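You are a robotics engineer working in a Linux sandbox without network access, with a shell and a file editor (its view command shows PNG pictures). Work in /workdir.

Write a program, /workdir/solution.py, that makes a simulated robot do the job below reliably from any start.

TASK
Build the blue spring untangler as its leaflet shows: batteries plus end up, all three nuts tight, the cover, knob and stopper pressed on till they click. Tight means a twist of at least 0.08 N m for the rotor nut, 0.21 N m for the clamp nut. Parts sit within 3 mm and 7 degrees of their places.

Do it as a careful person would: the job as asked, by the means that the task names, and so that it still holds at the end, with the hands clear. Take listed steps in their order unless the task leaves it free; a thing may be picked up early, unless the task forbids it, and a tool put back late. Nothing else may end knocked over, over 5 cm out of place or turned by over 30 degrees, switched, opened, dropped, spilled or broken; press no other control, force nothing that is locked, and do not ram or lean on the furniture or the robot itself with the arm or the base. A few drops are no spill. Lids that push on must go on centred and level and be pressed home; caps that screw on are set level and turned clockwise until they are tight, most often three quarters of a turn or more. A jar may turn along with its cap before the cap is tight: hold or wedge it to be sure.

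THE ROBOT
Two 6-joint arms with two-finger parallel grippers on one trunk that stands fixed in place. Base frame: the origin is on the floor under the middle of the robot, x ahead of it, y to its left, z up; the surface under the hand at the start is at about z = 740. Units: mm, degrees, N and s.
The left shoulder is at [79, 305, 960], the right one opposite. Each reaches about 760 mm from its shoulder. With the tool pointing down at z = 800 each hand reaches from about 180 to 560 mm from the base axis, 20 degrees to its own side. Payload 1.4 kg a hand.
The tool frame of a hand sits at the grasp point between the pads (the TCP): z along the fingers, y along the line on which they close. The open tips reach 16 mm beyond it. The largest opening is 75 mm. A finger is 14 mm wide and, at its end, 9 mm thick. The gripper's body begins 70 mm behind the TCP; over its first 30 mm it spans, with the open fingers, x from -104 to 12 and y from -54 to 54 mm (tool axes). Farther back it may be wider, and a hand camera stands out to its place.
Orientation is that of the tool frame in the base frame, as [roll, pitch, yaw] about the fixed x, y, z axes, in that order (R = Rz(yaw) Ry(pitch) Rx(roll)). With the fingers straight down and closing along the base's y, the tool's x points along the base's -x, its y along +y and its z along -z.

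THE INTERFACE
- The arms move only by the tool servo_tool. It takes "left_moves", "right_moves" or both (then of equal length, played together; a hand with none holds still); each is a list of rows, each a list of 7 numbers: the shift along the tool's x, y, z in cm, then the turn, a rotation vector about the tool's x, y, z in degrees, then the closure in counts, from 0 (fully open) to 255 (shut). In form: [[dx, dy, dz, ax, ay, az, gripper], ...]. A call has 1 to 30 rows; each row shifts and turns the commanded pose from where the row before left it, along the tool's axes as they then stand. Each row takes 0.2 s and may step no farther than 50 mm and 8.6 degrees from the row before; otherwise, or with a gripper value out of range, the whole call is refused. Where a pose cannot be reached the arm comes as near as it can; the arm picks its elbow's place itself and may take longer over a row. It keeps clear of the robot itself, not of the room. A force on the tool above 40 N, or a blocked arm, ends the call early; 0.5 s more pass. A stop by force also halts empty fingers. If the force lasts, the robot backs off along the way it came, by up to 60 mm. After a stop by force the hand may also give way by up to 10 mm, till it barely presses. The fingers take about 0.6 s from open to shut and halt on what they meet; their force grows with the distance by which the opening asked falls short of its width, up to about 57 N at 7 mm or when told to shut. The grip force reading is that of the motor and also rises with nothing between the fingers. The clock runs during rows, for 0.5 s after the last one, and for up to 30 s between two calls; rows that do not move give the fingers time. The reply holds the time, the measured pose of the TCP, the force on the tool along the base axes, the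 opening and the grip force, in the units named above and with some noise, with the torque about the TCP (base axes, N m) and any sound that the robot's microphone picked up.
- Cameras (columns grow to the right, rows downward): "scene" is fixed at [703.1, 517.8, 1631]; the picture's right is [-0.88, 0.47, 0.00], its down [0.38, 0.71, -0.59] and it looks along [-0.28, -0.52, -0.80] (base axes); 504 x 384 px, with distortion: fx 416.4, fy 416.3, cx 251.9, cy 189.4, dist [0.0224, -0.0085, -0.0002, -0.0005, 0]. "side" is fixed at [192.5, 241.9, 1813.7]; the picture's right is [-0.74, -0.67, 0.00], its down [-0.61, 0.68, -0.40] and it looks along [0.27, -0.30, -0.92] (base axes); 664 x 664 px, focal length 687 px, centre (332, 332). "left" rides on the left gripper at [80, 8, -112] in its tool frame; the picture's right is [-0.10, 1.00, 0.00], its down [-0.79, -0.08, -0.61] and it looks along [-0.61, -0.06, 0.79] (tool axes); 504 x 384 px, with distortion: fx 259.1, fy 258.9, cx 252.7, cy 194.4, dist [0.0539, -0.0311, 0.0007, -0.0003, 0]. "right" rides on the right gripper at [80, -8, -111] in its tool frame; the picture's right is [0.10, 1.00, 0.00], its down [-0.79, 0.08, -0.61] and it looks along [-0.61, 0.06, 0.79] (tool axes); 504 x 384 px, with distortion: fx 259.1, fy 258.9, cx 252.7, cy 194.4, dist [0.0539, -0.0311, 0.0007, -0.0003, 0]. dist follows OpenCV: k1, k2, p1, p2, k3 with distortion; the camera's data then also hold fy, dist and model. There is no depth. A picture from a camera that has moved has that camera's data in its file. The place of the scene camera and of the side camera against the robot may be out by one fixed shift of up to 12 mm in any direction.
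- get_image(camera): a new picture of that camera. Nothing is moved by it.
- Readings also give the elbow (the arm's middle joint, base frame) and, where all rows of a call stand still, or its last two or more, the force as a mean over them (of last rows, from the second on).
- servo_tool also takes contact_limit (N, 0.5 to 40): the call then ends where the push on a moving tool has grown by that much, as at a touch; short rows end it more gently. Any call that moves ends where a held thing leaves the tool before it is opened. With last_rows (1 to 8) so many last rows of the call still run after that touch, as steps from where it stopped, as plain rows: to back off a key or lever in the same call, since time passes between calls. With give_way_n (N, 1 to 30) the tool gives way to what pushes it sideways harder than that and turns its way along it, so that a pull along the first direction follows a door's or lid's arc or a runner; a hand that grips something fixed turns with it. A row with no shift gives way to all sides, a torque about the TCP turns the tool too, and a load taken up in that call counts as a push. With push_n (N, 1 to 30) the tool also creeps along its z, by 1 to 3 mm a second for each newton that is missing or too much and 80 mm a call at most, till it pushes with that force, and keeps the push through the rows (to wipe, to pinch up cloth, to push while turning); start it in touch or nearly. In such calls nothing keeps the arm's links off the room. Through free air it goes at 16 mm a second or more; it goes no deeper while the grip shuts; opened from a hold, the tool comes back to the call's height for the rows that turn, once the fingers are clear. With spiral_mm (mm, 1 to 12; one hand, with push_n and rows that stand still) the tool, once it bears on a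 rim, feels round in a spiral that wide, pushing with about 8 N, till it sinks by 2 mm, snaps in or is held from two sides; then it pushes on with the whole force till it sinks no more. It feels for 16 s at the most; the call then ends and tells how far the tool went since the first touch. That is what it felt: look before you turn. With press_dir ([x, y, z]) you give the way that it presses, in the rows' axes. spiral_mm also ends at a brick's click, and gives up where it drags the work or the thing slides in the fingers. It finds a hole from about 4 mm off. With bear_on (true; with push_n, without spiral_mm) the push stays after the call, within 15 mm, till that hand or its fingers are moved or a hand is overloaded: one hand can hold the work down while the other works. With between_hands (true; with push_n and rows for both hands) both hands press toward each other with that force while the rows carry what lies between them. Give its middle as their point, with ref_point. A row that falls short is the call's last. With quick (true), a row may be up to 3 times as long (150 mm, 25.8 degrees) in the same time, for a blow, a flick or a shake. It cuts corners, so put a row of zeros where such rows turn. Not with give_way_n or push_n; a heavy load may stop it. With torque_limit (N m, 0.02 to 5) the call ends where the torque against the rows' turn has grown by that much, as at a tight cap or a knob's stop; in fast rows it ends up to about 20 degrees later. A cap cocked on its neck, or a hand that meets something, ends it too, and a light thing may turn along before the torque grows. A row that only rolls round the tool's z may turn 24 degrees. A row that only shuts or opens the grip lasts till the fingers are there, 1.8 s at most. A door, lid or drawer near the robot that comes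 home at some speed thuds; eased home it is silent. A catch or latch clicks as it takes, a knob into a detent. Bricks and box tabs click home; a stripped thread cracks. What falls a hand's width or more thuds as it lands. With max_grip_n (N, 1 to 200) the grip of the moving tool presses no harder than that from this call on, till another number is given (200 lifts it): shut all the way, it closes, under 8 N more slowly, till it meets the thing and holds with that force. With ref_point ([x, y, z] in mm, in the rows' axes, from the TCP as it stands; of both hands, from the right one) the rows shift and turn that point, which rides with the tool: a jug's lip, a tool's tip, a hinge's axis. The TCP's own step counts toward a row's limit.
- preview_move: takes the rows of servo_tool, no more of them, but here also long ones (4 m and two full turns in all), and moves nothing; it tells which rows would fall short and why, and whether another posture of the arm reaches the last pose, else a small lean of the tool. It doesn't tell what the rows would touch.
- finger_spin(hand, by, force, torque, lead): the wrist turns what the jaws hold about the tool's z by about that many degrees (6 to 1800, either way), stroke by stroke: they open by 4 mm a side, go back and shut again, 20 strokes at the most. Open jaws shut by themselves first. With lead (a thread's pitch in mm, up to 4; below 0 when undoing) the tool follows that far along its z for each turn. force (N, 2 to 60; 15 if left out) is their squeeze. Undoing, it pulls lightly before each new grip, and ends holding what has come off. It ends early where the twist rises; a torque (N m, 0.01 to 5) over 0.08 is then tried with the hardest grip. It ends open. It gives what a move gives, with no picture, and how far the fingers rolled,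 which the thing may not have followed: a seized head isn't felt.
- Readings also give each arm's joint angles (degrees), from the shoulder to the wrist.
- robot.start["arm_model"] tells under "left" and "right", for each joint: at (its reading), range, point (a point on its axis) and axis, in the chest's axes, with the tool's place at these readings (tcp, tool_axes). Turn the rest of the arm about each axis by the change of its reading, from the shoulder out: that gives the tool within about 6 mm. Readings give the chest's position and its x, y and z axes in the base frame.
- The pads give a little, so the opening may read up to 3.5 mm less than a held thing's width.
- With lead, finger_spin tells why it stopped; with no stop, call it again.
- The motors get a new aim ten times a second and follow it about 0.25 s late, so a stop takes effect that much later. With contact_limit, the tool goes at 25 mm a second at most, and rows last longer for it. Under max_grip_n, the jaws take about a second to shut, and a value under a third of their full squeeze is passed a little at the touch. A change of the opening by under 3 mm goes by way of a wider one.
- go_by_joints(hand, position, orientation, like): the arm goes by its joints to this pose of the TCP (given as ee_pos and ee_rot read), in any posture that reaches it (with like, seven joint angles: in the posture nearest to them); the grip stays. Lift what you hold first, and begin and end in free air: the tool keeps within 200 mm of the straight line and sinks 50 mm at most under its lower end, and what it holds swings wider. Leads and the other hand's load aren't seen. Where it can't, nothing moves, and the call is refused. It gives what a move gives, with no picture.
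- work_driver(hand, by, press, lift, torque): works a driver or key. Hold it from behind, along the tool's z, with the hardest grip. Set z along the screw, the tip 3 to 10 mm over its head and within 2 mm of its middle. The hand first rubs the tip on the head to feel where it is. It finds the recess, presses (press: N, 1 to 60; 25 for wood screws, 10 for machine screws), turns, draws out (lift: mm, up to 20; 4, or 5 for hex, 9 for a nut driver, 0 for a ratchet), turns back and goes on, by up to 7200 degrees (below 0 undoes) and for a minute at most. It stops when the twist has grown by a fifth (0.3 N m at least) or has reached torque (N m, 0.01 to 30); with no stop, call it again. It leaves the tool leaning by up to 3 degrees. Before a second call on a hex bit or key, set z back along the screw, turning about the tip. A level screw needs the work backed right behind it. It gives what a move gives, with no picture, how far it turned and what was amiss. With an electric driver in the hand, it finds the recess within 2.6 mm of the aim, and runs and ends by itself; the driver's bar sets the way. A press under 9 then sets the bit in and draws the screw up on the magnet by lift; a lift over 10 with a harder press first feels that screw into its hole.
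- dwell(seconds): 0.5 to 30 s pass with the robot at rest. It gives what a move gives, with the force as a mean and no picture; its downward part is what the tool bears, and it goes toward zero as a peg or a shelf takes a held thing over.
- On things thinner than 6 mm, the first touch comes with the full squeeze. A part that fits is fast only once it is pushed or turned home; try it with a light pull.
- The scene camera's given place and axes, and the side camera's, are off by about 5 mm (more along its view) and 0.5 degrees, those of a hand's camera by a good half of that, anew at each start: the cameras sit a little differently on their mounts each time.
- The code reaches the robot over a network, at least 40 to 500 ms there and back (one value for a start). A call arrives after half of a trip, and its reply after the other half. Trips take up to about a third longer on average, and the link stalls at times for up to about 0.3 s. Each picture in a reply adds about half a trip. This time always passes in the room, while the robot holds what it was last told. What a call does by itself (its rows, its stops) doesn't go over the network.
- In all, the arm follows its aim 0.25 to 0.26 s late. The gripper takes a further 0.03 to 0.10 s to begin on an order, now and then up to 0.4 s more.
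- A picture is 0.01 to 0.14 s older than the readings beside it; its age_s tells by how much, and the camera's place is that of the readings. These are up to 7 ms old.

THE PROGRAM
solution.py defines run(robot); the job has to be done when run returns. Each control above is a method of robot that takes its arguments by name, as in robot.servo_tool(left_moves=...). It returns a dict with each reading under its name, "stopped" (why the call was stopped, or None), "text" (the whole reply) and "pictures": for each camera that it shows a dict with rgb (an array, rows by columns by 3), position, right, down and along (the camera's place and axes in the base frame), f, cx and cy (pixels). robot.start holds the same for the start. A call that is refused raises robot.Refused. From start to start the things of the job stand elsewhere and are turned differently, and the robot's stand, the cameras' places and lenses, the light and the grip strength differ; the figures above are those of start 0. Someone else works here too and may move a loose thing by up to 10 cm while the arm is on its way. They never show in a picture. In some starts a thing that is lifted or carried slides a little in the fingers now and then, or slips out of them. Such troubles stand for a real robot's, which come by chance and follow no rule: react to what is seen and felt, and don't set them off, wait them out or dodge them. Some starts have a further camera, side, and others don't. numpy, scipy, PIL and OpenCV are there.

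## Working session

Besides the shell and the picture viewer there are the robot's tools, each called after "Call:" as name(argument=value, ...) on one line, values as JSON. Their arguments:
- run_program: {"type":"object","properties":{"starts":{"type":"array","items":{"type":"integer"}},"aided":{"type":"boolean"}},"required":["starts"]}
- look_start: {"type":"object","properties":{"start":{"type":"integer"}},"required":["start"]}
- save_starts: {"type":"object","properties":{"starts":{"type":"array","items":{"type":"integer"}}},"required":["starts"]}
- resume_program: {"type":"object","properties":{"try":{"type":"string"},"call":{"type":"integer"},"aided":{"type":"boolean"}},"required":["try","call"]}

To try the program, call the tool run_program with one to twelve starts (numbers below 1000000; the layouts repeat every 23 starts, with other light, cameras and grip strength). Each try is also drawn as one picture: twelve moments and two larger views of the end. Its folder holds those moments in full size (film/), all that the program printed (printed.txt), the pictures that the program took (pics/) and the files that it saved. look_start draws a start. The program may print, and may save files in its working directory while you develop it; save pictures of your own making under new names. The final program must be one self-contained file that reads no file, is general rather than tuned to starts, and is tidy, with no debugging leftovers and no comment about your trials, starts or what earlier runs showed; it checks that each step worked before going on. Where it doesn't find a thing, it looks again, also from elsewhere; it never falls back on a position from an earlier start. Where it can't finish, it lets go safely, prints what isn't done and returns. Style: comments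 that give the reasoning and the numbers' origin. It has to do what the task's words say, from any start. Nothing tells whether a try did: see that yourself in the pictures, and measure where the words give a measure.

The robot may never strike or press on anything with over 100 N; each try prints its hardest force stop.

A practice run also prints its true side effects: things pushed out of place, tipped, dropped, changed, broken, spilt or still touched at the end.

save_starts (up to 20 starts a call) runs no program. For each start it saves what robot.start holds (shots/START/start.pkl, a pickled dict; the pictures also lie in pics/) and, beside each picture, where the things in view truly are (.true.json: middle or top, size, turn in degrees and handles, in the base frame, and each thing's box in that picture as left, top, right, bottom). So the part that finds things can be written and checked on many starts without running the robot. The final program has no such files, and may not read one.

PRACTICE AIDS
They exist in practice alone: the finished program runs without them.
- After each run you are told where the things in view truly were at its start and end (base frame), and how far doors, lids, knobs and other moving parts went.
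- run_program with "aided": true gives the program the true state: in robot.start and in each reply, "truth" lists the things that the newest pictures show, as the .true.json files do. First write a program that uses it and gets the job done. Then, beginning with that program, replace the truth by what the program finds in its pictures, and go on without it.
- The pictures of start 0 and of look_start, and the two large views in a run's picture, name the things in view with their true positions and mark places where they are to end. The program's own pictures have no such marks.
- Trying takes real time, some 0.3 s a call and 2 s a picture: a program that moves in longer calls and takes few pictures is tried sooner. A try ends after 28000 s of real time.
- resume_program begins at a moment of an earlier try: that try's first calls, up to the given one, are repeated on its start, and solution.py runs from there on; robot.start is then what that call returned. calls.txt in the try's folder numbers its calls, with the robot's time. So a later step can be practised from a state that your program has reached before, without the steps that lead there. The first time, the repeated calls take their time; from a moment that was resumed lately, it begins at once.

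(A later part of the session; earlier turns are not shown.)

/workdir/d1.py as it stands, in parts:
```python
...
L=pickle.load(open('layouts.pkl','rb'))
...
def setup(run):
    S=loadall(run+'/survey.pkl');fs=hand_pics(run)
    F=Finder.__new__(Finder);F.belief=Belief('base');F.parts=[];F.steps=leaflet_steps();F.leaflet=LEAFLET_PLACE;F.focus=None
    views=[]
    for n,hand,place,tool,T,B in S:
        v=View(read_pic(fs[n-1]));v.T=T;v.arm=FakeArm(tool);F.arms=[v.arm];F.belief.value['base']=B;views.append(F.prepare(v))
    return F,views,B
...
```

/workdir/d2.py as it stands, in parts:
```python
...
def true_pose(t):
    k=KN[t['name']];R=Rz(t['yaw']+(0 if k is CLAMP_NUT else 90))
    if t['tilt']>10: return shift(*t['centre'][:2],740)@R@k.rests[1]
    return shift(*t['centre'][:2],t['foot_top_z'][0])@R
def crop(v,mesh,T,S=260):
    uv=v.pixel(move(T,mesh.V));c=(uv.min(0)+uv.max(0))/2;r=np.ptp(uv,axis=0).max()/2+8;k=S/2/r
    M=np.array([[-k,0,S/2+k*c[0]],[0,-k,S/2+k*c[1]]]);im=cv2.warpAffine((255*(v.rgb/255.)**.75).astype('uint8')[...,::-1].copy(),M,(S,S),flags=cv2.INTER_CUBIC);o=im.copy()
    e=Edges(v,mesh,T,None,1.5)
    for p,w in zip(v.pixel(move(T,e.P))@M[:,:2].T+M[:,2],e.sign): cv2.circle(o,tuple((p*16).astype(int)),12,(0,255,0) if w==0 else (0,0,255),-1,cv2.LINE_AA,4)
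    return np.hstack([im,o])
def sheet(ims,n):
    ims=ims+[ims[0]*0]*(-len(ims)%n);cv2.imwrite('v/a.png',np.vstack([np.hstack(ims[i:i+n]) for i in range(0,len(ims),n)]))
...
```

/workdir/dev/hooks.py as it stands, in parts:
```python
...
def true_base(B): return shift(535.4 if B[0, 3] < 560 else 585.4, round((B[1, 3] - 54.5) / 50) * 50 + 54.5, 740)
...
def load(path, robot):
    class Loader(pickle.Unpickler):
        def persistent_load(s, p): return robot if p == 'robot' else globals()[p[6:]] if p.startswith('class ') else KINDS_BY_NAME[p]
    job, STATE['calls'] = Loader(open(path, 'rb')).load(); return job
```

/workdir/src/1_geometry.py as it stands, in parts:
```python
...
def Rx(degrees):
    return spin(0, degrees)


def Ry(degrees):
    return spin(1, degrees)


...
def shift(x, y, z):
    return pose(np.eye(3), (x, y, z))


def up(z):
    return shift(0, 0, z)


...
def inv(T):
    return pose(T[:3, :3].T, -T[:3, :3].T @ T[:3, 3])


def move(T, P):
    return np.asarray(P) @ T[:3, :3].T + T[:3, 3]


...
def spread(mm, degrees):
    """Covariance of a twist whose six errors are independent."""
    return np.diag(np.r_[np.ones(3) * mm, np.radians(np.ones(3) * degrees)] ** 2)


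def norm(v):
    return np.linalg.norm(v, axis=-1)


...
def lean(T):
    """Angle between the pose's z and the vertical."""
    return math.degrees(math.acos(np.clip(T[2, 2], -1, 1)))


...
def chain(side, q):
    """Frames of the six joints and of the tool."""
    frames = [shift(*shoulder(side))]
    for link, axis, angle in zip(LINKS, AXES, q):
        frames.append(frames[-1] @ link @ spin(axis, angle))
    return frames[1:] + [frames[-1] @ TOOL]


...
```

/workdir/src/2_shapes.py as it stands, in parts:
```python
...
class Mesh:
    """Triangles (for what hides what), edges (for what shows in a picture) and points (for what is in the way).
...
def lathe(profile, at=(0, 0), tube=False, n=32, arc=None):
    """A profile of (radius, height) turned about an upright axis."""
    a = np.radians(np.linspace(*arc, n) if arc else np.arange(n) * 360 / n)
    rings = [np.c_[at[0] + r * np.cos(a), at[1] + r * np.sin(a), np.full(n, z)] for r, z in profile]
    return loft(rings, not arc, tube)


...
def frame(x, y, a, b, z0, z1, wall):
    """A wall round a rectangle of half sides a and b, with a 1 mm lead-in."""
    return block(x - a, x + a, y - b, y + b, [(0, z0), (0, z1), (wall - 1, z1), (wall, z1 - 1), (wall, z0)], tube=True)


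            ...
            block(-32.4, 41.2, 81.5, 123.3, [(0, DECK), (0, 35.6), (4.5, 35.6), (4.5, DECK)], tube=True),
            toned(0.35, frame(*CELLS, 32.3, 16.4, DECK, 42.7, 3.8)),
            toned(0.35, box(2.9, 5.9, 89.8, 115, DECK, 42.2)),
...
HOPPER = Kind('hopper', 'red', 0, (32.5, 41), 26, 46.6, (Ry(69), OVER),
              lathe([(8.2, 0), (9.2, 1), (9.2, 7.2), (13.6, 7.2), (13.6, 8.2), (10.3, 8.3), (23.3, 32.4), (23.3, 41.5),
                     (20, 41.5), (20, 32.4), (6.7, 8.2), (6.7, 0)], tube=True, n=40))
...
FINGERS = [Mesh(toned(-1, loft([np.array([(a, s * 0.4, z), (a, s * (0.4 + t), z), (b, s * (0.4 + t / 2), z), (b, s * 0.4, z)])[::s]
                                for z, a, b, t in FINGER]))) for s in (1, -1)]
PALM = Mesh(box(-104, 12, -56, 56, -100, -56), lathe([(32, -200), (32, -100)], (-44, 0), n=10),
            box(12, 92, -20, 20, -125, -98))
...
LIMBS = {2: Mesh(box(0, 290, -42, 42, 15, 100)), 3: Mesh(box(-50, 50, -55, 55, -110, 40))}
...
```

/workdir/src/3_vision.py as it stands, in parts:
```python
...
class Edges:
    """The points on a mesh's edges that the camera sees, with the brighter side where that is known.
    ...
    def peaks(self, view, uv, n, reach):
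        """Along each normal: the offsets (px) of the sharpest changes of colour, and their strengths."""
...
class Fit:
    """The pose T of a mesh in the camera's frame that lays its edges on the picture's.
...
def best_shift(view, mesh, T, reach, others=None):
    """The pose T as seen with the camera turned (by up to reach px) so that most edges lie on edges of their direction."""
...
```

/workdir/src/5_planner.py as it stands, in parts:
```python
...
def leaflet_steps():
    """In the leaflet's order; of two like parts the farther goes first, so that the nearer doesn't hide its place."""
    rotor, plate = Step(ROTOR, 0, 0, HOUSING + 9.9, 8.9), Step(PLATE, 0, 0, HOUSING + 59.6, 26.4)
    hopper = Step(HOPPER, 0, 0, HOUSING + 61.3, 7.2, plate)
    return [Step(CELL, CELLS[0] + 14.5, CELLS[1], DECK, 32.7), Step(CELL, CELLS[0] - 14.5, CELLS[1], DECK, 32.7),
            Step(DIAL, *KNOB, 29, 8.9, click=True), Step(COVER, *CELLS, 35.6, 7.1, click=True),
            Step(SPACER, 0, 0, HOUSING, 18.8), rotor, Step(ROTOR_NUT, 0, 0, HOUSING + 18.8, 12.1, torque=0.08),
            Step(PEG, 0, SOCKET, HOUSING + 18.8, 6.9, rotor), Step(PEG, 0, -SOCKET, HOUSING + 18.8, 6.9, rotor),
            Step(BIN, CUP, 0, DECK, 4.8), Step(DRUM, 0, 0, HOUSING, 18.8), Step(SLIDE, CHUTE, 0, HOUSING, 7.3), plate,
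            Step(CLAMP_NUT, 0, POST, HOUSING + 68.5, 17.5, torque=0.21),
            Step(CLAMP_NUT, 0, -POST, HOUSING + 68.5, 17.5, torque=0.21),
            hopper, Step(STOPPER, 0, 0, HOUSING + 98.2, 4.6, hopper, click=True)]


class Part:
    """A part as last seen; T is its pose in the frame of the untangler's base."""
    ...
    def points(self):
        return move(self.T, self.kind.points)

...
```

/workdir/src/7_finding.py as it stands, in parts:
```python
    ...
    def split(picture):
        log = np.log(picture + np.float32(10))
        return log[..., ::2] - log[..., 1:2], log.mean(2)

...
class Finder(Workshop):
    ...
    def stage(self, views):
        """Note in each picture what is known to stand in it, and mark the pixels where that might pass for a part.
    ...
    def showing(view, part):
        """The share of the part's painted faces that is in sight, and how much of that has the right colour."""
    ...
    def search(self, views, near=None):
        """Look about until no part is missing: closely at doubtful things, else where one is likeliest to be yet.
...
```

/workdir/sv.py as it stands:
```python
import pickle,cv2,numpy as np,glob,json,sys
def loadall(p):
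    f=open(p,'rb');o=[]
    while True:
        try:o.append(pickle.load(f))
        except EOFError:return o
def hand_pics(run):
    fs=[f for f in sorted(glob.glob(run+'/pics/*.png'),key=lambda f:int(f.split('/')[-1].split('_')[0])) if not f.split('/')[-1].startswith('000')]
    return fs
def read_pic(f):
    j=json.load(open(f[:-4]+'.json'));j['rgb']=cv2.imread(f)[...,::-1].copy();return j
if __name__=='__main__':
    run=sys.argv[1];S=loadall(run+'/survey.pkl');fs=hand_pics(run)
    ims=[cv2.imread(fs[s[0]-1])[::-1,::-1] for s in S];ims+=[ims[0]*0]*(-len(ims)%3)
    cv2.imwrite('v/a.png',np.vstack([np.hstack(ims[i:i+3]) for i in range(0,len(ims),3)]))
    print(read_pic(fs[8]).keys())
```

Call:
run_program(starts=[0], aided=true)

```text
start 0: the program ran to its end; ended at 94 s after 128 calls; force stops 0; side effects: none; picture: runs/013_start0/film.png
truly, at the start (base frame, mm): battery cell middle [569.0, 79.0, 765.0], turned -48.0 degrees; beater peg middle [530.0, -442.0, 756.0], turned 145.0 degrees; battery cell middle [513.0, 144.0, 765.0], turned 168.0 degrees; beater peg middle [587.0, -424.0, 756.0], turned 83.0 degrees; spacer ring middle [508.0, 216.0, 745.0], turned 103.0 degrees; beater rotor middle [367.0, 182.0, 748.0], turned 138.0 degrees; untangler drum middle [467.0, -480.0, 770.0], turned 150.0 degrees; outlet chute middle [296.0, -284.0, 754.0], turned -169.0 degrees; spring cup middle [431.0, 55.0, 759.0], turned 11.0 degrees; drum plate middle [555.0, -278.0, 744.0], turned -2.0 degrees; feed hopper middle [530.0, -334.0, 761.0], turned -129.0 degrees; battery cover middle [675.0, 185.0, 754.0], turned -142.0 degrees; speed knob middle [331.0, 103.0, 749.0], turned 79.0 degrees; rotor nut middle [723.0, -454.0,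 749.0], turned -96.0 degrees; clamp nut middle [363.0, -127.0, 748.0], turned 13.0 degrees; clamp nut middle [275.0, -137.0, 748.0], turned 101.0 degrees
truly, at the end (base frame, mm): battery cell middle [569.0, 79.0, 765.0], turned -48.0 degrees; beater peg middle [530.0, -442.0, 756.0], turned 145.0 degrees; battery cell middle [513.0, 144.0, 765.0], turned 168.0 degrees; beater peg middle [587.0, -424.0, 756.0], turned 83.0 degrees; spacer ring middle [508.0, 216.0, 745.0], turned 103.0 degrees; beater rotor middle [367.0, 182.0, 748.0], turned 138.0 degrees; untangler drum middle [467.0, -480.0, 770.0], turned 150.0 degrees; outlet chute middle [296.0, -284.0, 754.0], turned -169.0 degrees; spring cup middle [431.0, 55.0, 759.0], turned 11.0 degrees; drum plate middle [555.0, -278.0, 744.0], turned -2.0 degrees; feed hopper middle [530.0, -334.0, 761.0], turned -129.0 degrees; battery cover middle [675.0, 185.0, 754.0], turned -142.0 degrees; speed knob middle [331.0, 103.0, 749.0], turned 79.0 degrees; rotor nut middle [723.0, -454.0, 749.0], turned -96.0 degrees; clamp nut middle [363.0, -127.0, 748.0], turned 13.0 degrees; clamp nut middle [275.0, -137.0, 748.0], turned 101.0 degrees
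right hand would fall short: row 23, 24, 25, 26, 27, 28, 29, 30 (row 23: the arm would meet the other arm; short by 13.0 mm and 1.0 degrees; no clear posture reaches the last pose from here; it does with the tool turned by [26.0, -10.0, 11.0] degrees about the base axes)
```

```bash
cd /workdir && cat > g1.py <<'E'
import pickle,re,numpy as np
exec(open('src/1_geometry.py').read())
from scipy.optimize import minimize
out=pickle.load(open('runs/013_start0/guard.pkl','rb'))
rows=[]
for ql,way,gaps,text in out:
    m=re.search(r'\(row (\d+): ([^;]*);',text)
    if not m: print('none',round(min(gaps)),text[:80]); continue
    k=int(m[1])-1
    if 'other arm' not in m[2]: print(m[2]); continue
    rows.append((ql,way[k-1],way[k],gaps[k-1],gaps[k]))
g=np.array([r[3:] for r in rows]); print(len(g)); print(np.sort(g[:,0]).round()); print(np.sort(g[:,1]).round())
pickle.dump(rows,open('guard_rows.pkl','wb'))
E
python3 g1.py
```

```text
none 7 every row is in reach
none 4 every row is in reach
none 5 every row is in reach
none 2 every row is in reach
none 25 every row is in reach
none 9 every row is in reach
none 23 every row is in reach
none 19 every row is in reach
none 23 every row is in reach
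none 9 every row is in reach
none 3 every row is in reach
none 22 every row is in reach
none 3 every row is in reach
none 7 every row is in reach
none 11 every row is in reach
none 11 every row is in reach
none 21 every row is in reach
none 20 every row is in reach
none 6 every row is in reach
none 10 every row is in reach
none 24 every row is in reach
none 21 every row is in reach
none 25 every row is in reach
none 8 every row is in reach
none 1 every row is in reach
none 17 every row is in reach
none 11 every row is in reach
none 23 every row is in reach
none 5 every row is in reach
none 11 every row is in reach
none 5 every row is in reach
none 13 every row is in reach
none 2 every row is in reach
none 8 every row is in reach
none 11 every row is in reach
none 15 every row is in reach
none 23 every row is in reach
none 12 every row is in reach
none 5 every row is in reach
none 17 every row is in reach
80
[ 0.  1.  1.  1.  2.  2.  2.  2.  2.  2.  2.  2.  3.  3.  3.  3.  3.  3.
  3.  3.  3.  4.  4.  4.  4.  4.  4.  4.  4.  4.  5.  5.  5.  5.  5.  5.
  5.  5.  5.  6.  6.  6.  7.  7.  8.  8.  9.  9. 10. 10. 10. 11. 11. 12.
 12. 13. 13. 14. 14. 15. 15. 15. 15. 15. 16. 17. 17. 21. 24. 28. 28. 30.
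 30. 31. 31. 33. 35. 39. 44. 50.]
[ 1.  1.  1.  1.  2.  2.  2.  2.  2.  2.  2.  2.  2.  3.  3.  3.  3.  3.
  3.  3.  3.  3.  3.  3.  3.  4.  4.  4.  4.  4.  4.  4.  4.  4.  4.  4.
  4.  4.  4.  5.  5.  5.  5.  5.  5.  5.  5.  5.  5.  6.  6.  6.  6.  6.
  6.  6.  7.  7.  7.  7.  7. 11. 12. 13. 14. 14. 14. 17. 18. 18. 19. 20.
 21. 21. 21. 26. 27. 27. 32. 36.]
```

```bash
cd /workdir && cat > g2.py <<'E'
import pickle,re,numpy as np
for f in ('1_geometry','2_shapes'): exec(open(f'src/{f}.py').read())
np.set_printoptions(precision=0,suppress=True,linewidth=200)
rows=pickle.load(open('guard_rows.pkl','rb'))
CL=[m.points(s) for m,s in ((FINGERS[0], 9), (FINGERS[1], 9), (PALM, 18), (LIMBS[2], 35), (LIMBS[3], 30))]
def pieces(side,q):
    fr=chain(side,q); t=fr[-1]
    return [(T,c) for T,c in zip((t@shift(0,37,0),t@shift(0,-37,0),t,fr[2],fr[3]),CL)]
N=['f0','f1','palm','fore','wrist']
rows.append((np.array([5,55.7,52.3,65.2,17.5,64.6]),None,np.array([66.2,65.9,49.9,4.2,-38.4,-76.1]),99,99))
for ql,a,b,ga,gb in sorted(rows,key=lambda r:-r[4])[:24]:
    best=(1e9,)
    for i,(T,c) in enumerate(pieces(1,ql)):
        tr=cKDTree(move(T,c))
        for j,(U,d) in enumerate(pieces(-1,b)):
            dist,idx=tr.query(move(U,d)); k=dist.argmin()
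            if dist[k]<best[0]: best=(dist[k],N[i],c[idx[k]],N[j],d[k])
    print(round(ga),round(gb),'L',ql,'R',b,round(best[0]),*best[1:])
E
python3 g2.py
```

```text
99 99 L [ 5. 56. 52. 65. 18. 65.] R [ 66.  66.  50.   4. -38. -76.] 66 palm [ 12.  56. -88.] f0 [-7.  2. 16.]
50 36 L [-34.   6. 104.  49. -20.  49.] R [40.  9. 66. 41.  8.  2.] 36 fore [290. -42. 100.] f0 [ -2.  18. -44.]
44 32 L [-34.   6. 104.  49. -20.  49.] R [42. 20. 66. 23. -1. 68.] 32 fore [290.   4. 100.] palm [-104.   56.  -90.]
35 27 L [-34.   6. 104.  49. -20.  49.] R [ 37.  29.  55.  12.  26. -32.] 27 wrist [ 50. -23. -76.] palm [ 92.  20. -98.]
39 27 L [-30.  19.  81.  46.   0.   0.] R [ 40.  15.  72.   5. -14.  35.] 27 fore [290. -42. 100.] palm [-62.  56. -98.]
33 26 L [-30.  19.  81.  46.   0.   0.] R [ 26.  33.  51.  19.  34. -35.] 26 wrist [  50.  -55. -110.] palm [ 88.  20. -98.]
31 21 L [-30.  19.  81.  46.   0.   0.] R [ 36.  36.  92.  45.  25. -62.] 22 f1 [ -0. -21. -51.] wrist [ 50.  55. -36.]
31 21 L [-30.  19.  81.  46.   0.   0.] R [30. 11. 76. 21. 10. -6.] 21 wrist [ 50. -55. -80.] f0 [  7.  19. -39.]
30 21 L [-30.  19.  81.  46.   0.   0.] R [39. 36. 97. 40.  6. 56.] 21 f1 [ 10. -23. -56.] fore [290.  42. 100.]
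28 20 L [-25.  24.  75.  11.  19. -29.] R [39. 14. 65. 10.  7. 50.] 20 wrist [ 50. -55. -80.] f0 [  7.  14. -27.]
24 19 L [-10.  29.  71.  31.  -0.   0.] R [64. 16. 65. 40. 15. 78.] 19 fore [118. -42.  15.] f1 [ 6. -3. 16.]
30 18 L [-34.   6. 104.  49. -20.  49.] R [ 41.  45.  53. -10.  37.  57.] 18 wrist [  50.  -55. -110.] wrist [-50.  55.  29.]
28 18 L [-30.  19.  81.  46.   0.   0.] R [ 34.  31.  98.  18.   3. -40.] 19 f1 [ -8.  -8. -19.] wrist [  50.   55. -110.]
13 17 L [-10.  29.  71.  31.  -0.   0.] R [ 65.  22.  85.   7.  16. -79.] 17 fore [118. -42.  15.] palm [-104.   56.  -56.]
10 14 L [-25.  24.  75.  11.  19. -29.] R [ 44.  31.  74.  32. -14.   2.] 14 wrist [ -50.  -55. -110.] wrist [  50.  -13. -110.]
21 14 L [-30.  19.  81.  46.   0.   0.] R [32. 38. 82. 11. -7. 66.] 14 palm [-81. -56. -79.] wrist [ 50.  55. -36.]
15 14 L [-34.   6. 104.  49. -20.  49.] R [38. 43. 85. 38. 12. 44.] 14 palm [-104.  -46.  -78.] wrist [50. 55.  7.]
5 13 L [-25.  24.  75.  11.  19. -29.] R [ 48.  24.  91.   2. -11. -19.] 13 wrist [-50. -55. -70.] palm [-104.    2. -100.]
17 12 L [-30.  19.  81.  46.   0.   0.] R [ 30.  53.  60.  48. -13. -12.] 12 palm [-104.  -56.  -56.] fore [255.  42. 100.]
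17 11 L [-10.  29.  71.  31.  -0.   0.] R [48. 28. 61.  8. -6. 17.] 12 wrist [-14. -55. -44.] f0 [6. 0. 7.]
4 7 L [-34.   6. 104.  49. -20.  49.] R [ 45.  48. 108.  13.  -2.  74.] 7 f1 [-0. -5. -2.] fore [198.  42. 100.]
13 7 L [-10.  29.  71.  31.  -0.   0.] R [ 67.  31.  75.   0. -39. -11.] 7 fore [141. -42.  15.] palm [-89.  19. -56.]
16 7 L [-34.   6. 104.  49. -20.  49.] R [ 39.  36.  87.  10. -25. -68.] 7 palm [-104.  -56.  -56.] palm [ -18.   19. -184.]
10 7 L [-34.   6. 104.  49. -20.  49.] R [ 40.  31.  90.  48. -19. -15.] 7 f1 [-55.  -0. -42.] wrist [ 27.  55. -89.]
```

View /workdir/runs/012_start35/film.png

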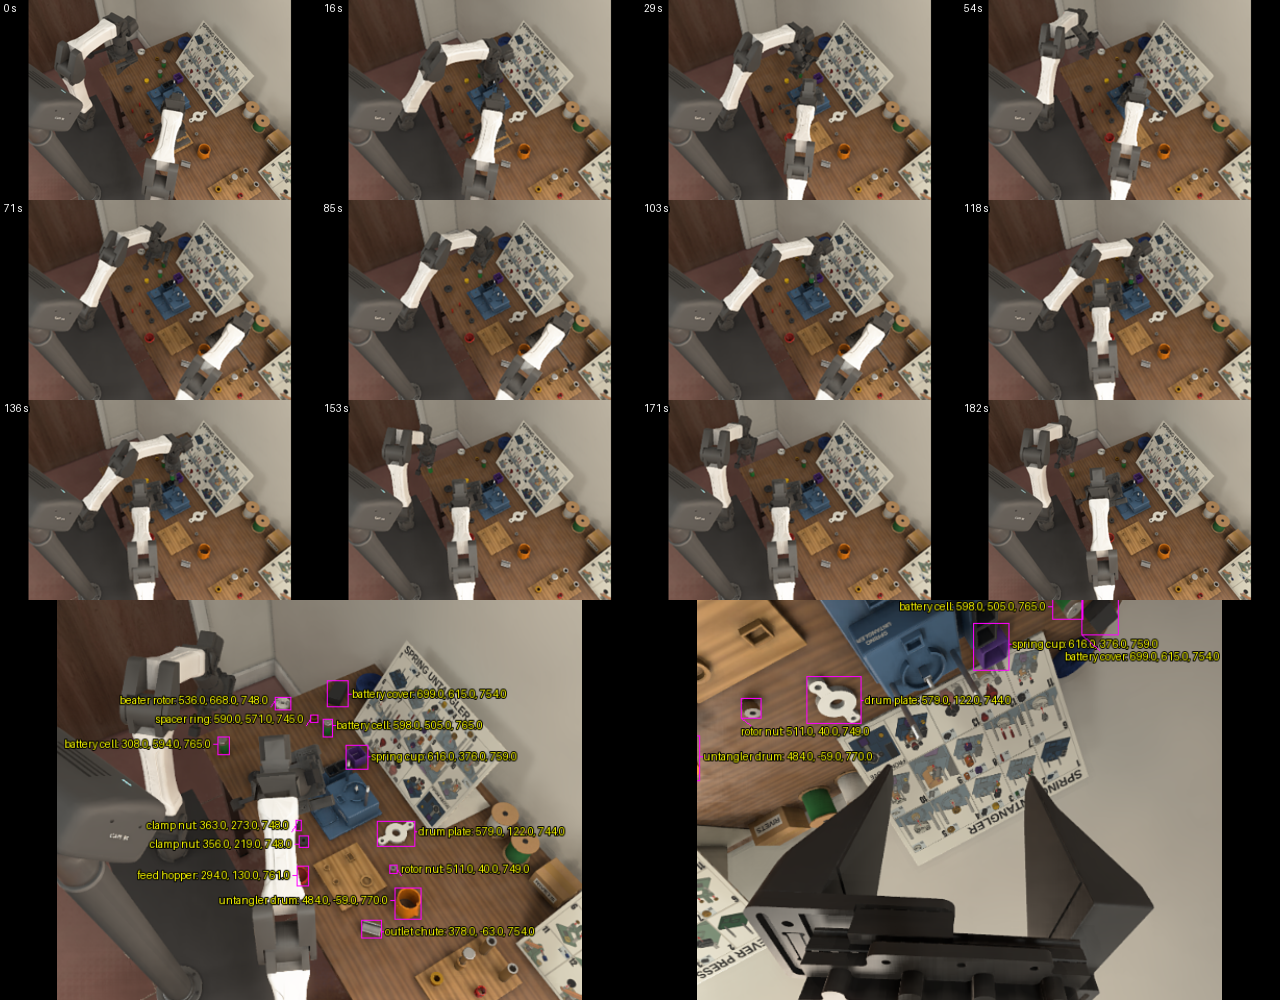

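```bash
cd /workdir && for r in runs/012_start* runs/011_start*; do echo $r; grep -A4 " seated " $r/log.txt | grep "part\|seated" | sed -e 's/sd \[[^]]*\]//' -e 's/  */ /g' | cut -c1-170; done; cat d1.py; cat d2.py
```

```text
runs/012_start25
 62 178s seated battery 
 63 178s l part ok sh 0.82 pr 0.72 n 120 d 194 dx [ 0. 1. 0.2 1.2 -1.3 0. ] -> [ 21.7 104.5 11.6] lean 2.0 yaw 0.3 | err [-0.7 1.6 1.6] true tilt 0 yaw 6
 64 178s r part ok sh 0.82 pr 0.73 n 71 d 321 dx [ 1.1 -0.9 -1.4 0.1 0.2 -0. ] -> [ 22.7 103.9 10.4] lean 1.9 yaw 0.3 | err [0.4 1. 0.4] true tilt 0 yaw 6
runs/012_start26
runs/012_start33
runs/012_start35
runs/012_start36
runs/012_start37
 52 139s seated battery 
 53 139s l part ok sh 0.95 pr 0.88 n 118 d 206 dx [-1. 0.2 0.9 0.4 0.6 0. ] -> [ 20.3 100.4 11.8] lean 0.5 yaw 60.0 | err [-0.2 -1.9 1.8] true tilt 0 yaw -116
 54 139s r part ok sh 0.99 pr 0.90 n 70 d 304 dx [ 0.8 0.8 -1.4 -0. -0.1 0. ] -> [ 20.2 101.4 10.6] lean 0.4 yaw 60.0 | err [-0.3 -1. 0.6] true tilt 0 yaw -116
 81 214s seated battery 
 82 214s l part ok sh 0.91 pr 0.87 n 127 d 198 dx [-0.2 -1.6 1.9 -0.4 -0.7 0. ] -> [-13.5 101.9 11.8] lean 0.6 yaw -40.0 | err [-1.1 0.7 1.8] true tilt 0 yaw 83
 83 214s r part ok sh 1.00 pr 0.93 n 70 d 313 dx [ 1.7 0.7 -1.8 0.3 0. -0. ] -> [-12. 101.6 10.2] lean 0.4 yaw -40.0 | err [0.3 0.2 0.2] true tilt 0 yaw 83
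 115 299s seated speed knob 
 116 299s l part ok sh 1.00 pr 0.98 n 69 d 187 dx [ 0.2 -0.3 1.4 0.1 0.4 0. ] -> [-81.5 94.9 28.8] lean 0.6 yaw -109.8 | err [-0.1 0.3 0.4] true tilt 0 yaw -64
 117 299s r part ok sh 1.00 pr 0.99 n 26 d 360 dx [ 0.2 0.1 -0.4 -0.1 0. -0. ] -> [-81.5 94.7 28.4] lean 0.6 yaw -109.8 | err [-0.1 0.1 0. ] true tilt 0 yaw -64
 152 386s seated battery cover 
 153 386s l part ok sh 0.89 pr 0.78 n 246 d 170 dx [-0.9 -0.8 0. 0. 1.8 0. ] -> [ 6.5 102.2 35.4] lean 1.8 yaw 179.8 | err [ 1.4 -0.4 -1. ] true tilt 0 yaw 0
 154 386s r part ok sh 0.98 pr 0.85 n 83 d 293 dx [ 0.6 -0.3 0.8 -0.1 -0.3 -0.1] -> [ 6. 102.3 35.9] lean 1.6 yaw 179.8 | err [ 1. -0.2 -0.5] true tilt 0 yaw 0
 182 467s seated spacer 
 183 467s l part ok sh 0.92 pr 0.89 n 96 d 177 dx [-0.6 0.7 1.4 -0.8 -1.5 0. ] -> [-1.5 0.1 56.8] lean 1.4 yaw 30.3 | err [-0.3 -0.5 0.7] true tilt 0 yaw -86
 184 467s r part ok sh 1.00 pr 0.95 n 41 d 300 dx [ 0.7 -0.5 -0.9 0.5 -0.3 -0. ] -> [-0.8 0.1 55.9] lean 1.6 yaw 30.3 | err [ 0.5 -0.4 -0.2] true tilt 0 yaw -86
runs/011_start0
runs/011_start18
runs/011_start7
import pickle,time,sys,json,glob
for f in ('1_geometry','2_shapes','3_vision','4_arms','5_planner','6_workshop','7_finding'): exec(open(f'src/{f}.py').read())
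from sv import *
np.set_printoptions(precision=1,suppress=True,linewidth=170)
L=pickle.load(open('layouts.pkl','rb'))
KN={'battery cell':CELL,'beater peg':PEG,'spacer ring':SPACER,'beater rotor':ROTOR,'untangler drum':DRUM,'outlet chute':SLIDE,'spring cup':BIN,'drum plate':PLATE,'feed hopper':HOPPER,'battery cover':COVER,'speed knob':DIAL,'rotor nut':ROTOR_NUT,'clamp nut':CLAMP_NUT}
def true_base(B): return shift(535.4 if B[0, 3] < 560 else 585.4, round((B[1, 3] - 54.5) / 50) * 50 + 54.5, 740)
class FakeArm:
    width=75
    def __init__(s,T): s.T=T
    def mesh(s): return (fingers(75)+PALM).at(s.T)
    def tool(s): return s
def setup(run):
    S=loadall(run+'/survey.pkl');fs=hand_pics(run)
    F=Finder.__new__(Finder);F.belief=Belief('base');F.parts=[];F.steps=leaflet_steps();F.leaflet=LEAFLET_PLACE;F.focus=None
    views=[]
    for n,hand,place,tool,T,B in S:
        v=View(read_pic(fs[n-1]));v.T=T;v.arm=FakeArm(tool);F.arms=[v.arm];F.belief.value['base']=B;views.append(F.prepare(v))
    return F,views,B
def draw(F,views,name='v/a.png',scale=1):
    ims=[]
    for v in views:
        im=(255*(v.rgb/255.)**.8).astype('uint8')[...,::-1].copy()
        for p in F.parts:
            e=Edges(v,p.kind.mesh,inv(v.place)@p.T,None,2.5)
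            for u,w in v.pixel(move(inv(v.place)@p.T,e.P)): im[int(w+.5),int(u+.5)]=(0,255,0)
        for u,w in v.pixel(move(inv(v.place)@F.leaflet,np.linspace(-205,205,80)[:,None]*[0,1,0])):
            if 0<u<503 and 0<w<383: im[int(w+.5),int(u+.5)]=(255,0,255)
        ims.append(im[::-1,::-1])
    ims+=[ims[0]*0]*(-len(ims)%3)
    cv2.imwrite(name,np.vstack([np.hstack(ims[i:i+3]) for i in range(0,len(ims),3)]))
def judge(F,B,s):
    TB=true_base(B);truth=[t for t in L[s%23][1]];out=[]
    for p in F.parts:
        c=[t for t in truth if KN[t['name']] is p.kind]
        if not c: out.append(f'{p.kind.name} {p.middle()}');continue
        t=min(c,key=lambda t:norm(move(inv(TB),t['centre'])-p.middle()));d=p.middle()-move(inv(TB),t['centre'])
        dy=wrap(bearing(p.T[:,0])-t['yaw']-90,360/p.kind.fold) if p.kind.fold in(1,2) else 0
        bad=norm(d[:2])>4 or abs(d[2])>4 or (abs(dy)>8 and p.kind is not DRUM) or abs(lean(p.T)-t['tilt'])>10
        if bad or p.kind is DRUM or '-v' in sys.argv: out.append(f"{'BAD ' if bad else ''}{p.kind.name} d {d} yaw {dy:.0f} lean {lean(p.T):.0f}/{t['tilt']:.0f}")
    return '; '.join(out)
if __name__=='__main__':
  for run in [a for a in sys.argv[1:] if a[0]!='-']:
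    F,views,B=setup(run);t0=time.process_time();F.find_leaflet(views);t1=time.process_time()
    _prove=Finder.prove;REC=[]
    def prove(s,*a):
        r=_prove(s,*a);REC.append(r);return r
    F.prove=lambda *a:prove(F,*a)
    F.find(views,views);print(run,'leaflet',F.leaflet[0,3],round(bearing(F.leaflet[:,0]),1),f'cpu {t1-t0:.1f} {time.process_time()-t1:.1f}',len(REC),'missing',[k.name for k in F.missing()])
    print('  ',judge(F,B,int(run.split('start')[1])))
    print('   in :',' '.join(f'{p.kind.name[:9]} {s:.2f}' for s,p in sorted(REC,key=lambda x:x[0]) if p in F.parts))
    print('   out:',' '.join(f'{p.kind.name[:9]} {s:.2f}@{min(F.parts,key=lambda o:norm(o.middle()-p.middle())).kind.name[:9] if min(norm(o.middle()-p.middle()) for o in F.parts)<25 else p.middle().round()}' for s,p in sorted(REC,key=lambda x:-x[0]) if p not in F.parts and s>.33))
    draw(F,views)
import sys
src=open('d1.py').read().split("if __name__")[0];exec(src)
def true_pose(t):
    k=KN[t['name']];R=Rz(t['yaw']+(0 if k is CLAMP_NUT else 90))
    if t['tilt']>10: return shift(*t['centre'][:2],740)@R@k.rests[1]
    return shift(*t['centre'][:2],t['foot_top_z'][0])@R
def crop(v,mesh,T,S=260):
    uv=v.pixel(move(T,mesh.V));c=(uv.min(0)+uv.max(0))/2;r=np.ptp(uv,axis=0).max()/2+8;k=S/2/r
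    M=np.array([[-k,0,S/2+k*c[0]],[0,-k,S/2+k*c[1]]]);im=cv2.warpAffine((255*(v.rgb/255.)**.75).astype('uint8')[...,::-1].copy(),M,(S,S),flags=cv2.INTER_CUBIC);o=im.copy()
    e=Edges(v,mesh,T,None,1.5)
    for p,w in zip(v.pixel(move(T,e.P))@M[:,:2].T+M[:,2],e.sign): cv2.circle(o,tuple((p*16).astype(int)),12,(0,255,0) if w==0 else (0,0,255),-1,cv2.LINE_AA,4)
    return np.hstack([im,o])
def sheet(ims,n):
    ims=ims+[ims[0]*0]*(-len(ims)%n);cv2.imwrite('v/a.png',np.vstack([np.hstack(ims[i:i+n]) for i in range(0,len(ims),n)]))
if __name__=='__main__':
  ims=[]
  for name in sys.argv[1].split(','):
   for run in sys.argv[2:]:
    F,views,B=setup(run);s=int(run.split('start')[1]);t=[t for t in L[s%23][1] if t['name']==name][0];k=KN[name];T0=inv(true_base(B))@true_pose(t)
    for v in views:
        T=inv(v.place)@T0
        if norm(T[:3,3])>450 or T[2,3]<50 or v.free(v.pixel(move(T,k.mesh.V))).mean()<.9: continue
        fits=[Fit(v,k.mesh,T@Rz(y),spread(4,(.7,.7,8)),None,best_shift(v,k.mesh,T@Rz(y),8),step=2.) for y in (range(0,360,20) if k is DRUM else (0,180))]
        print(run,name,round(norm(T[:3,3])),' '.join(f'{f.proof:.2f}/{f.count}' for f in fits));f=max(fits,key=lambda f:f.count*(f.proof-.45));ims.append(crop(v,k.mesh,f.T))
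  sheet(ims[:15],3)
```

```bash
cd /workdir && sed -i 's/frame(\*CELLS, 32.3, 16.4, DECK, 42.7, 3.8)/frame(*CELLS, 32.3, 16.4, DECK, 42.7, 2.6)/' src/2_shapes.py && sed -i 's/CELLS\[0\] + 14.5/CELLS[0] + 16/; s/CELLS\[0\] - 14.5/CELLS[0] - 16/' src/5_planner.py && time python3 d1.py runs/012_start{25,26,35,37,36,33} && python3 d2.py "feed hopper" runs/012_start33
```

```text
runs/012_start25 leaflet 108.0 -1.0 cpu 1.0 40.4 36 missing ['battery']
   stopper [-197.7  332.    10.6]; BAD rotor nut d [-1.9 -3.7  0. ] yaw 0 lean 0/0; drum d [ 2.8 -0.2 -0.2] yaw -0 lean 0/0
   in : stopper 0.68 clamp nut 0.73 hopper 0.75 cup 0.76 rotor nut 0.78 chute 0.78 drum 0.78 clamp nut 0.80 rotor 0.81 battery 0.85 spacer 0.85 battery c 0.87 peg 0.87 peg 0.90 speed kno 0.90 plate 0.92
   out: battery 0.66@[ 25. 279.  26.] battery 0.65@[ 25. 280.  26.] battery 0.64@[ 25. 279.  26.] battery 0.64@[ 25. 279.  26.] battery 0.63@[ 26. 279.  26.] battery 0.46@[ 25. 279.  26.] battery 0.46@[ 26. 279.  26.] speed kno 0.45@spacer speed kno 0.41@spacer speed kno 0.38@spacer speed kno 0.37@spacer
runs/012_start26 leaflet 134.0 -0.5 cpu 0.6 48.5 119 missing ['chute']
   stopper [-211.   350.8   10.6]; BAD hopper d [-1.  -4.8 -0.2] yaw 0 lean 0/0; BAD drum d [ 0.8 -4.3 -0.2] yaw -0 lean 0/0
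   in : stopper 0.68 hopper 0.70 spacer 0.71 rotor nut 0.73 clamp nut 0.76 battery c 0.77 battery 0.78 battery 0.79 cup 0.80 rotor 0.82 clamp nut 0.82 drum 0.82 plate 0.86 peg 0.89 speed kno 0.90 peg 0.91
   out: chute 0.63@[-247. -208.   16.] chute 0.63@[-247. -208.   16.] chute 0.62@[-247. -208.   16.] chute 0.61@[-247. -208.   16.] chute 0.46@[ 130. -131.    7.] chute 0.36@[-109.  111.   21.] chute 0.33@[ -6. 113.  35.] peg 0.33@[192. 148.  16.]
runs/012_start35 leaflet 132.0 -2.0 cpu 0.2 14.1 38 missing []
   drum d [ 0.4 -1.4 -0.2] yaw 1 lean 0/0; BAD chute d [ 2.1 -7.3 -0.3] yaw -0 lean 0/0; BAD battery cover d [-3.6  2.2 -0.3] yaw 0 lean 0/0; stopper [-194.5  200.9   10.6]
   in : stopper 0.67 chute 0.68 hopper 0.75 drum 0.75 rotor nut 0.78 cup 0.79 rotor 0.79 speed kno 0.83 clamp nut 0.83 clamp nut 0.84 peg 0.85 plate 0.85 battery c 0.86 battery 0.86 battery 0.87 spacer 0.90 peg 0.92
   out: stopper 0.66@stopper stopper 0.65@stopper peg 0.46@hopper peg 0.42@hopper chute 0.41@stopper peg 0.34@[186. 139.  16.]
runs/012_start37 leaflet 132.0 -1.0 cpu 0.3 21.5 43 missing []
   stopper [-178.3  306.5   10.6]; BAD clamp nut d [0.6 4.2 0.4] yaw 0 lean 0/0; BAD rotor d [ 0.9  3.9 -0.1] yaw -1 lean 0/0; drum d [ 3.3 -0.2 -0.2] yaw -1 lean 0/0
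   in : stopper 0.67 battery 0.67 chute 0.69 battery 0.69 speed kno 0.71 hopper 0.79 clamp nut 0.81 cup 0.81 plate 0.82 battery c 0.83 rotor 0.83 clamp nut 0.85 rotor nut 0.86 drum 0.86 spacer 0.91 peg 0.92 peg 0.93
   out: chute 0.64@[46. 96. 14.] battery 0.49@battery battery 0.49@battery chute 0.39@[-27. 439.  13.]
runs/012_start36 leaflet 118.0 0.0 cpu 0.6 34.5 104 missing ['stopper']
   BAD hopper d [-2.7 -3.4 -0.2] yaw 0 lean 0/0; drum d [ 1.8 -0.2 -0.2] yaw -1 lean 0/0
   in : cup 0.71 chute 0.76 rotor 0.78 hopper 0.78 rotor nut 0.79 battery 0.79 clamp nut 0.81 battery c 0.81 drum 0.82 battery 0.84 peg 0.87 clamp nut 0.87 spacer 0.88 speed kno 0.88 peg 0.89 plate 0.91
   out: stopper 0.62@[-82. 286.  12.] stopper 0.62@[-82. 286.  12.] stopper 0.61@[-82. 286.  13.] stopper 0.61@[-81. 286.  13.] stopper 0.60@[-81. 285.  11.] stopper 0.59@[-82. 286.  13.] stopper 0.59@[-81. 287.  13.] stopper 0.59@[-81. 287.  12.] stopper 0.59@[-81. 287.  12.] stopper 0.58@[-81. 286.  13.] stopper 0.58@[-81. 286.  13.] stopper 0.58@[-81. 285.  11.] stopper 0.58@[-82. 287.  13.] stopper 0.58@[-81. 286.  13.] stopper 0.57@[-80. 285.  11.] stopper 0.57@[-81. 286.  13.] stopper 0.57@[-81. 286.  13.] stopper 0.55@[-81. 284.  11.] stopper 0.54@[-81. 286.  12.] stopper 0.37@[ 186. -106.   11.]
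runs/012_start33 leaflet 128.0 1.5 cpu 1.1 37.9 30 missing []
   stopper [-197.2  227.1   10.6]; BAD chute d [-2.3 -3.9 -0.3] yaw -1 lean 0/0; drum d [-2.4 -1.2 -0.2] yaw 1 lean 0/0; BAD spacer d [-2.5  3.4 -0. ] yaw 0 lean 0/0; BAD peg d [-2.2 -5.1  0.1] yaw 0 lean 0/0
   in : battery 0.67 hopper 0.67 stopper 0.71 chute 0.78 cup 0.79 rotor nut 0.80 battery c 0.81 drum 0.84 spacer 0.84 clamp nut 0.84 rotor 0.85 clamp nut 0.86 battery 0.87 peg 0.90 plate 0.91 peg 0.92 speed kno 0.92
   out: battery 0.66@battery battery 0.66@battery hopper 0.65@hopper battery 0.65@battery battery 0.65@battery chute 0.37@rotor
runs/012_start33 feed hopper 355 0.63/205 0.63/206
runs/012_start33 feed hopper 416 0.34/134 0.37/136
runs/012_start33 feed hopper 394 0.38/140 0.38/139
runs/012_start33 feed hopper 357 0.62/214 0.61/213
runs/012_start33 feed hopper 239 0.27/318 0.29/319
runs/012_start33 feed hopper 371 0.46/180 0.45/176
runs/012_start33 feed hopper 236 0.43/158 0.45/157
runs/012_start33 feed hopper 184 0.30/194 0.28/194
runs/012_start33 feed hopper 433 0.64/162 0.65/161
runs/012_start33 feed hopper 247 0.41/249 0.42/249
runs/012_start33 feed hopper 442 0.56/128 0.55/128
runs/012_start33 feed hopper 366 0.61/202 0.58/200
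runs/012_start33 feed hopper 365 0.59/220 0.59/221
real	4m1.111s
user	3m59.389s
sys	0m4.000s
```

View /workdir/v/a.png

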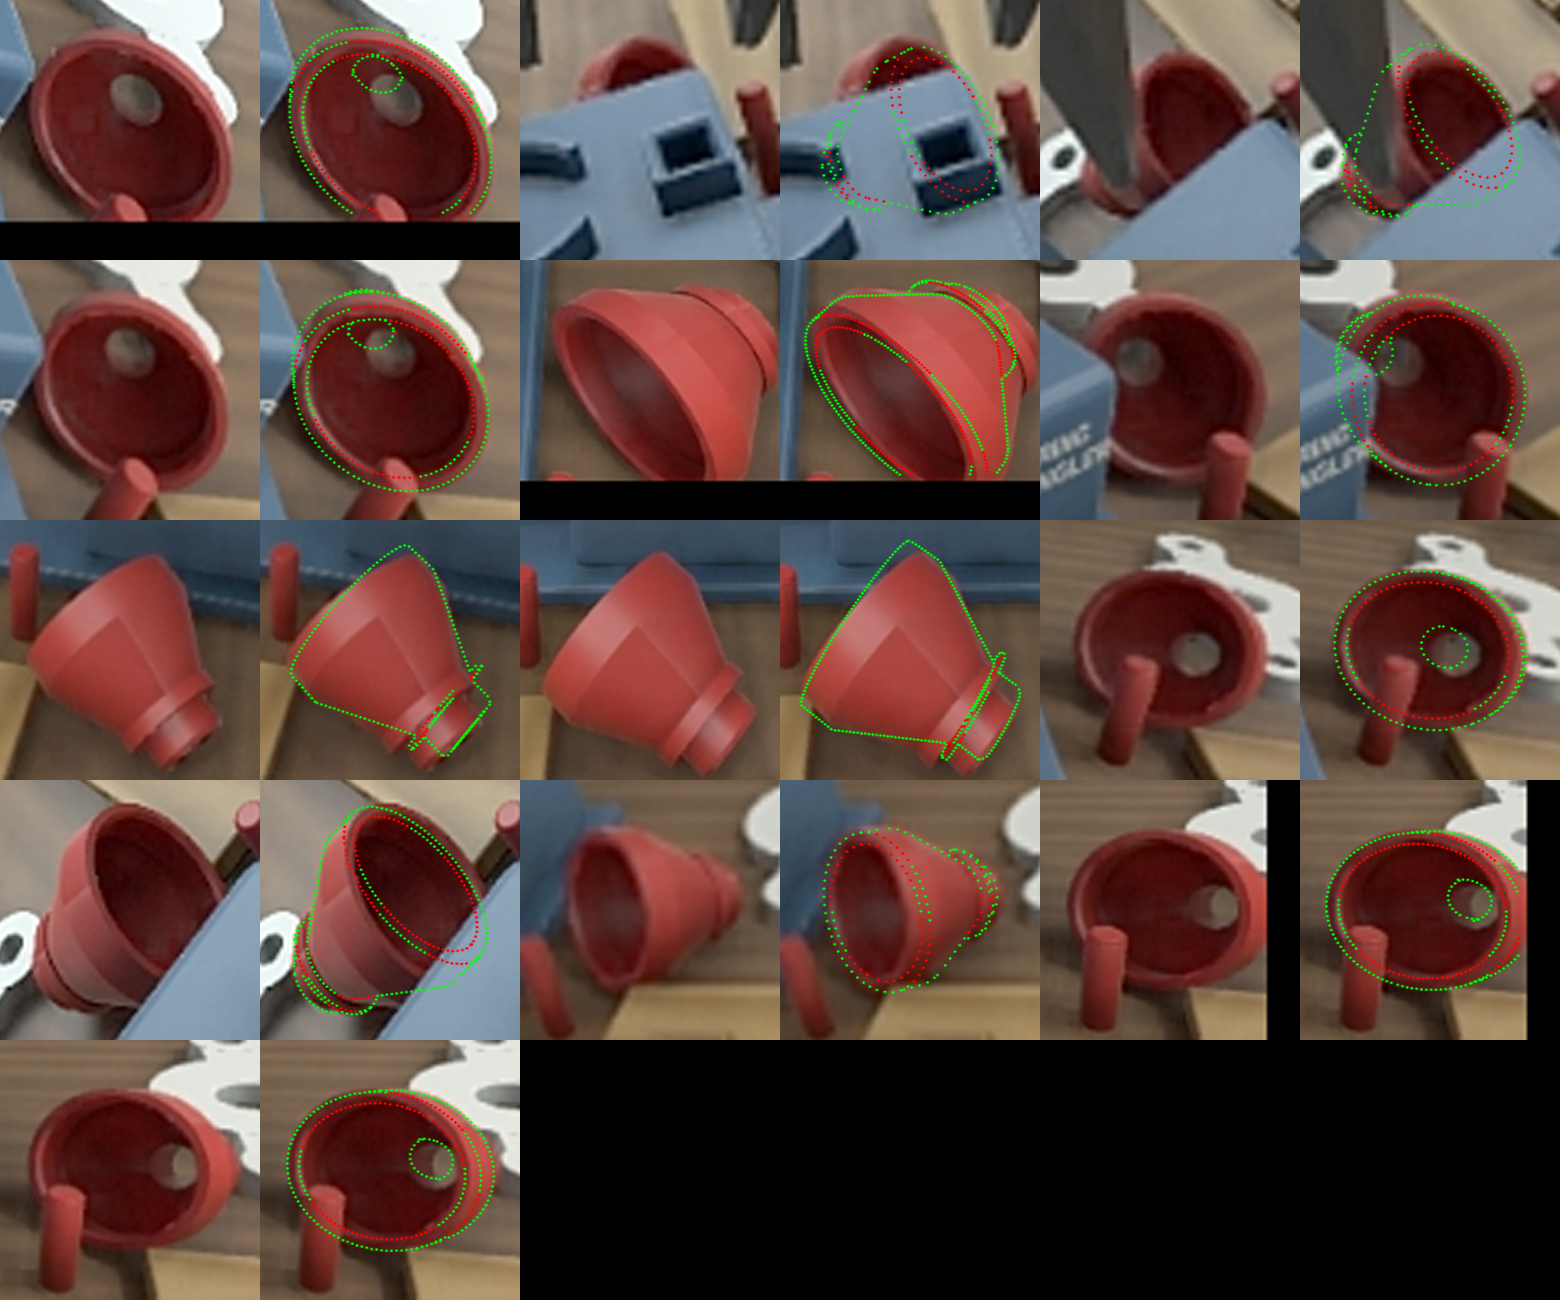

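```bash
cd /workdir && cat > m1.py <<'E'
import sys
exec(open('d2.py').read().split("if __name__=='__main__':\n  ims")[0])
def smooth(v,mesh,T,scene=None):
    e=Edges(v,mesh,T,scene,2.0)
    if len(e.P)<8: return 0,0
    uv,n,_=e.frame(v,T);w,p=e.peaks(v,uv,n,3)
    return np.average((p**2/(p**2+16)*np.exp(-.5*(w/.7)**2)).max(1),weights=e.weight),len(e.P)
def gather(run,kind,T0,far=330,least=.8):
    F,views,B=SET[run];out=[]
    F.parts=[];F.stage(views)
    for v in views:
        T=inv(v.place)@T0
        if norm(T[:3,3])>far or T[2,3]<50: continue
        if F.showing(v,Part(kind,T0))[0]<least: continue
        out.append([v,T])
    return out
def optimise(build,p,steps,obs,rounds=4,doubt=spread((3,3,3),(3,3,5))):
    p=np.array(p,float);steps=np.array(steps,float);T0=[T for v,T in obs]
    def score(p,keep=False):
        m=build(*p);s=[]
        for o,E in zip(obs,T0):
            f=Fit(o[0],m,E,doubt,o[0].scene,o[1],(2,1.2,.8,.7) if keep else (1,.7),2.)
            if keep:o[1]=f.T
            s.append(smooth(o[0],m,f.T,o[0].scene)[0])
        return np.mean(s)
    best=score(p,True);print('start',round(best,3))
    for r in range(rounds):
        for k in np.flatnonzero(steps):
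            for d in (1,-1):
                ok=False
                while True:
                    q=p.copy();q[k]+=d*steps[k];s=score(q)
                    if s>best+2e-4: p,best,ok=q,s,True
                    else: break
                if ok:break
        score(p,True);best=score(p);steps*=.6;print(round(best,3),np.round(p,2).tolist(),flush=True)
    return p
SET={}
E
cat > m2.py <<'E'
exec(open('m1.py').read())
run='runs/012_start33';SET[run]=setup(run);F,views,B=SET[run]
t=[t for t in L[10][1] if t['name']=='feed hopper'][0];print(t)
def build(r0,z1,rc,z2,r2,z3,r3,z4,ri,rb): return Mesh(lathe([(r0-1,0),(r0,1),(r0,z1),(rc,z1),(rc,z2),(r2,z2+.01),(r3,z3),(r3,z4),(ri,z4),(ri,z3),(rb,z2),(rb,0)],tube=True,n=40))
p=[9.2,8.5,12.5,13,11.5,35,23.3,41.5,20,6.7];m=build(*p)
T0=inv(true_base(B))@true_pose(t);obs=gather(run,HOPPER,T0,380,.7);print(len(obs))
for o in obs:
    v,T=o;mid=up(21)
    fits=[Fit(v,m,T@mid@Ry(a)@Rx(b)@inv(mid),spread(5,6),v.scene,best_shift(v,m,T@mid@Ry(a)@Rx(b)@inv(mid),10,v.scene),(3,2,1.5,1,.7,.7),2.) for a in (-8,0,8) for b in(-8,0,8)]
    o[1]=max(fits,key=lambda f:f.proof).T
p=optimise(build,p,[.5,1,.5,1,.6,1,.4,.6,.4,.4],obs);m=build(*p)
for v,T in obs: W=v.place@T;print(W[:3,3],round(lean(W),1),move(W,m.V)[:,2].min().round(1))
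sheet([crop(v,m,T) for v,T in obs][:9],3)
E
time python3 m2.py
```

```text
{'name': 'feed hopper', 'centre': [504.0, -205.0, 758.0], 'size': [47.0, 47.0, 42.0], 'yaw': 62.0, 'tilt': 68, 'foot_top_z': [721.0, 795.0]}
9
start 0.592
0.664 [9.2, 8.5, 12.5, 11.0, 11.5, 32.0, 22.9, 41.5, 20.4, 6.7]
0.69 [9.2, 7.9, 12.8, 11.0, 12.22, 32.0, 22.9, 41.5, 20.4, 6.94]
0.707 [9.2, 7.9, 12.98, 12.08, 12.87, 31.28, 22.9, 41.5, 20.4, 6.94]
0.706 [9.31, 7.9, 12.98, 12.08, 12.87, 31.28, 22.9, 41.63, 20.4, 6.94]
[ -21.2 -118.3   11.2] 64.5 2.9
[ -19.7 -115.7   14.1] 67.1 5.3
[ -20.8 -125.1   15.6] 68.4 5.9
[ -20.9 -115.3   14.1] 67.6 4.8
[ -17.7 -125.3   12.2] 64.5 4.0
[ -17.  -124.3   12. ] 67.1 3.2
[ -15.7 -118.9   14.1] 68.5 4.3
[ -20.6 -120.7   11.4] 67.4 2.3
[ -22.  -121.    12.6] 68.3 2.9
real	0m27.978s
user	0m27.587s
sys	0m0.607s
```

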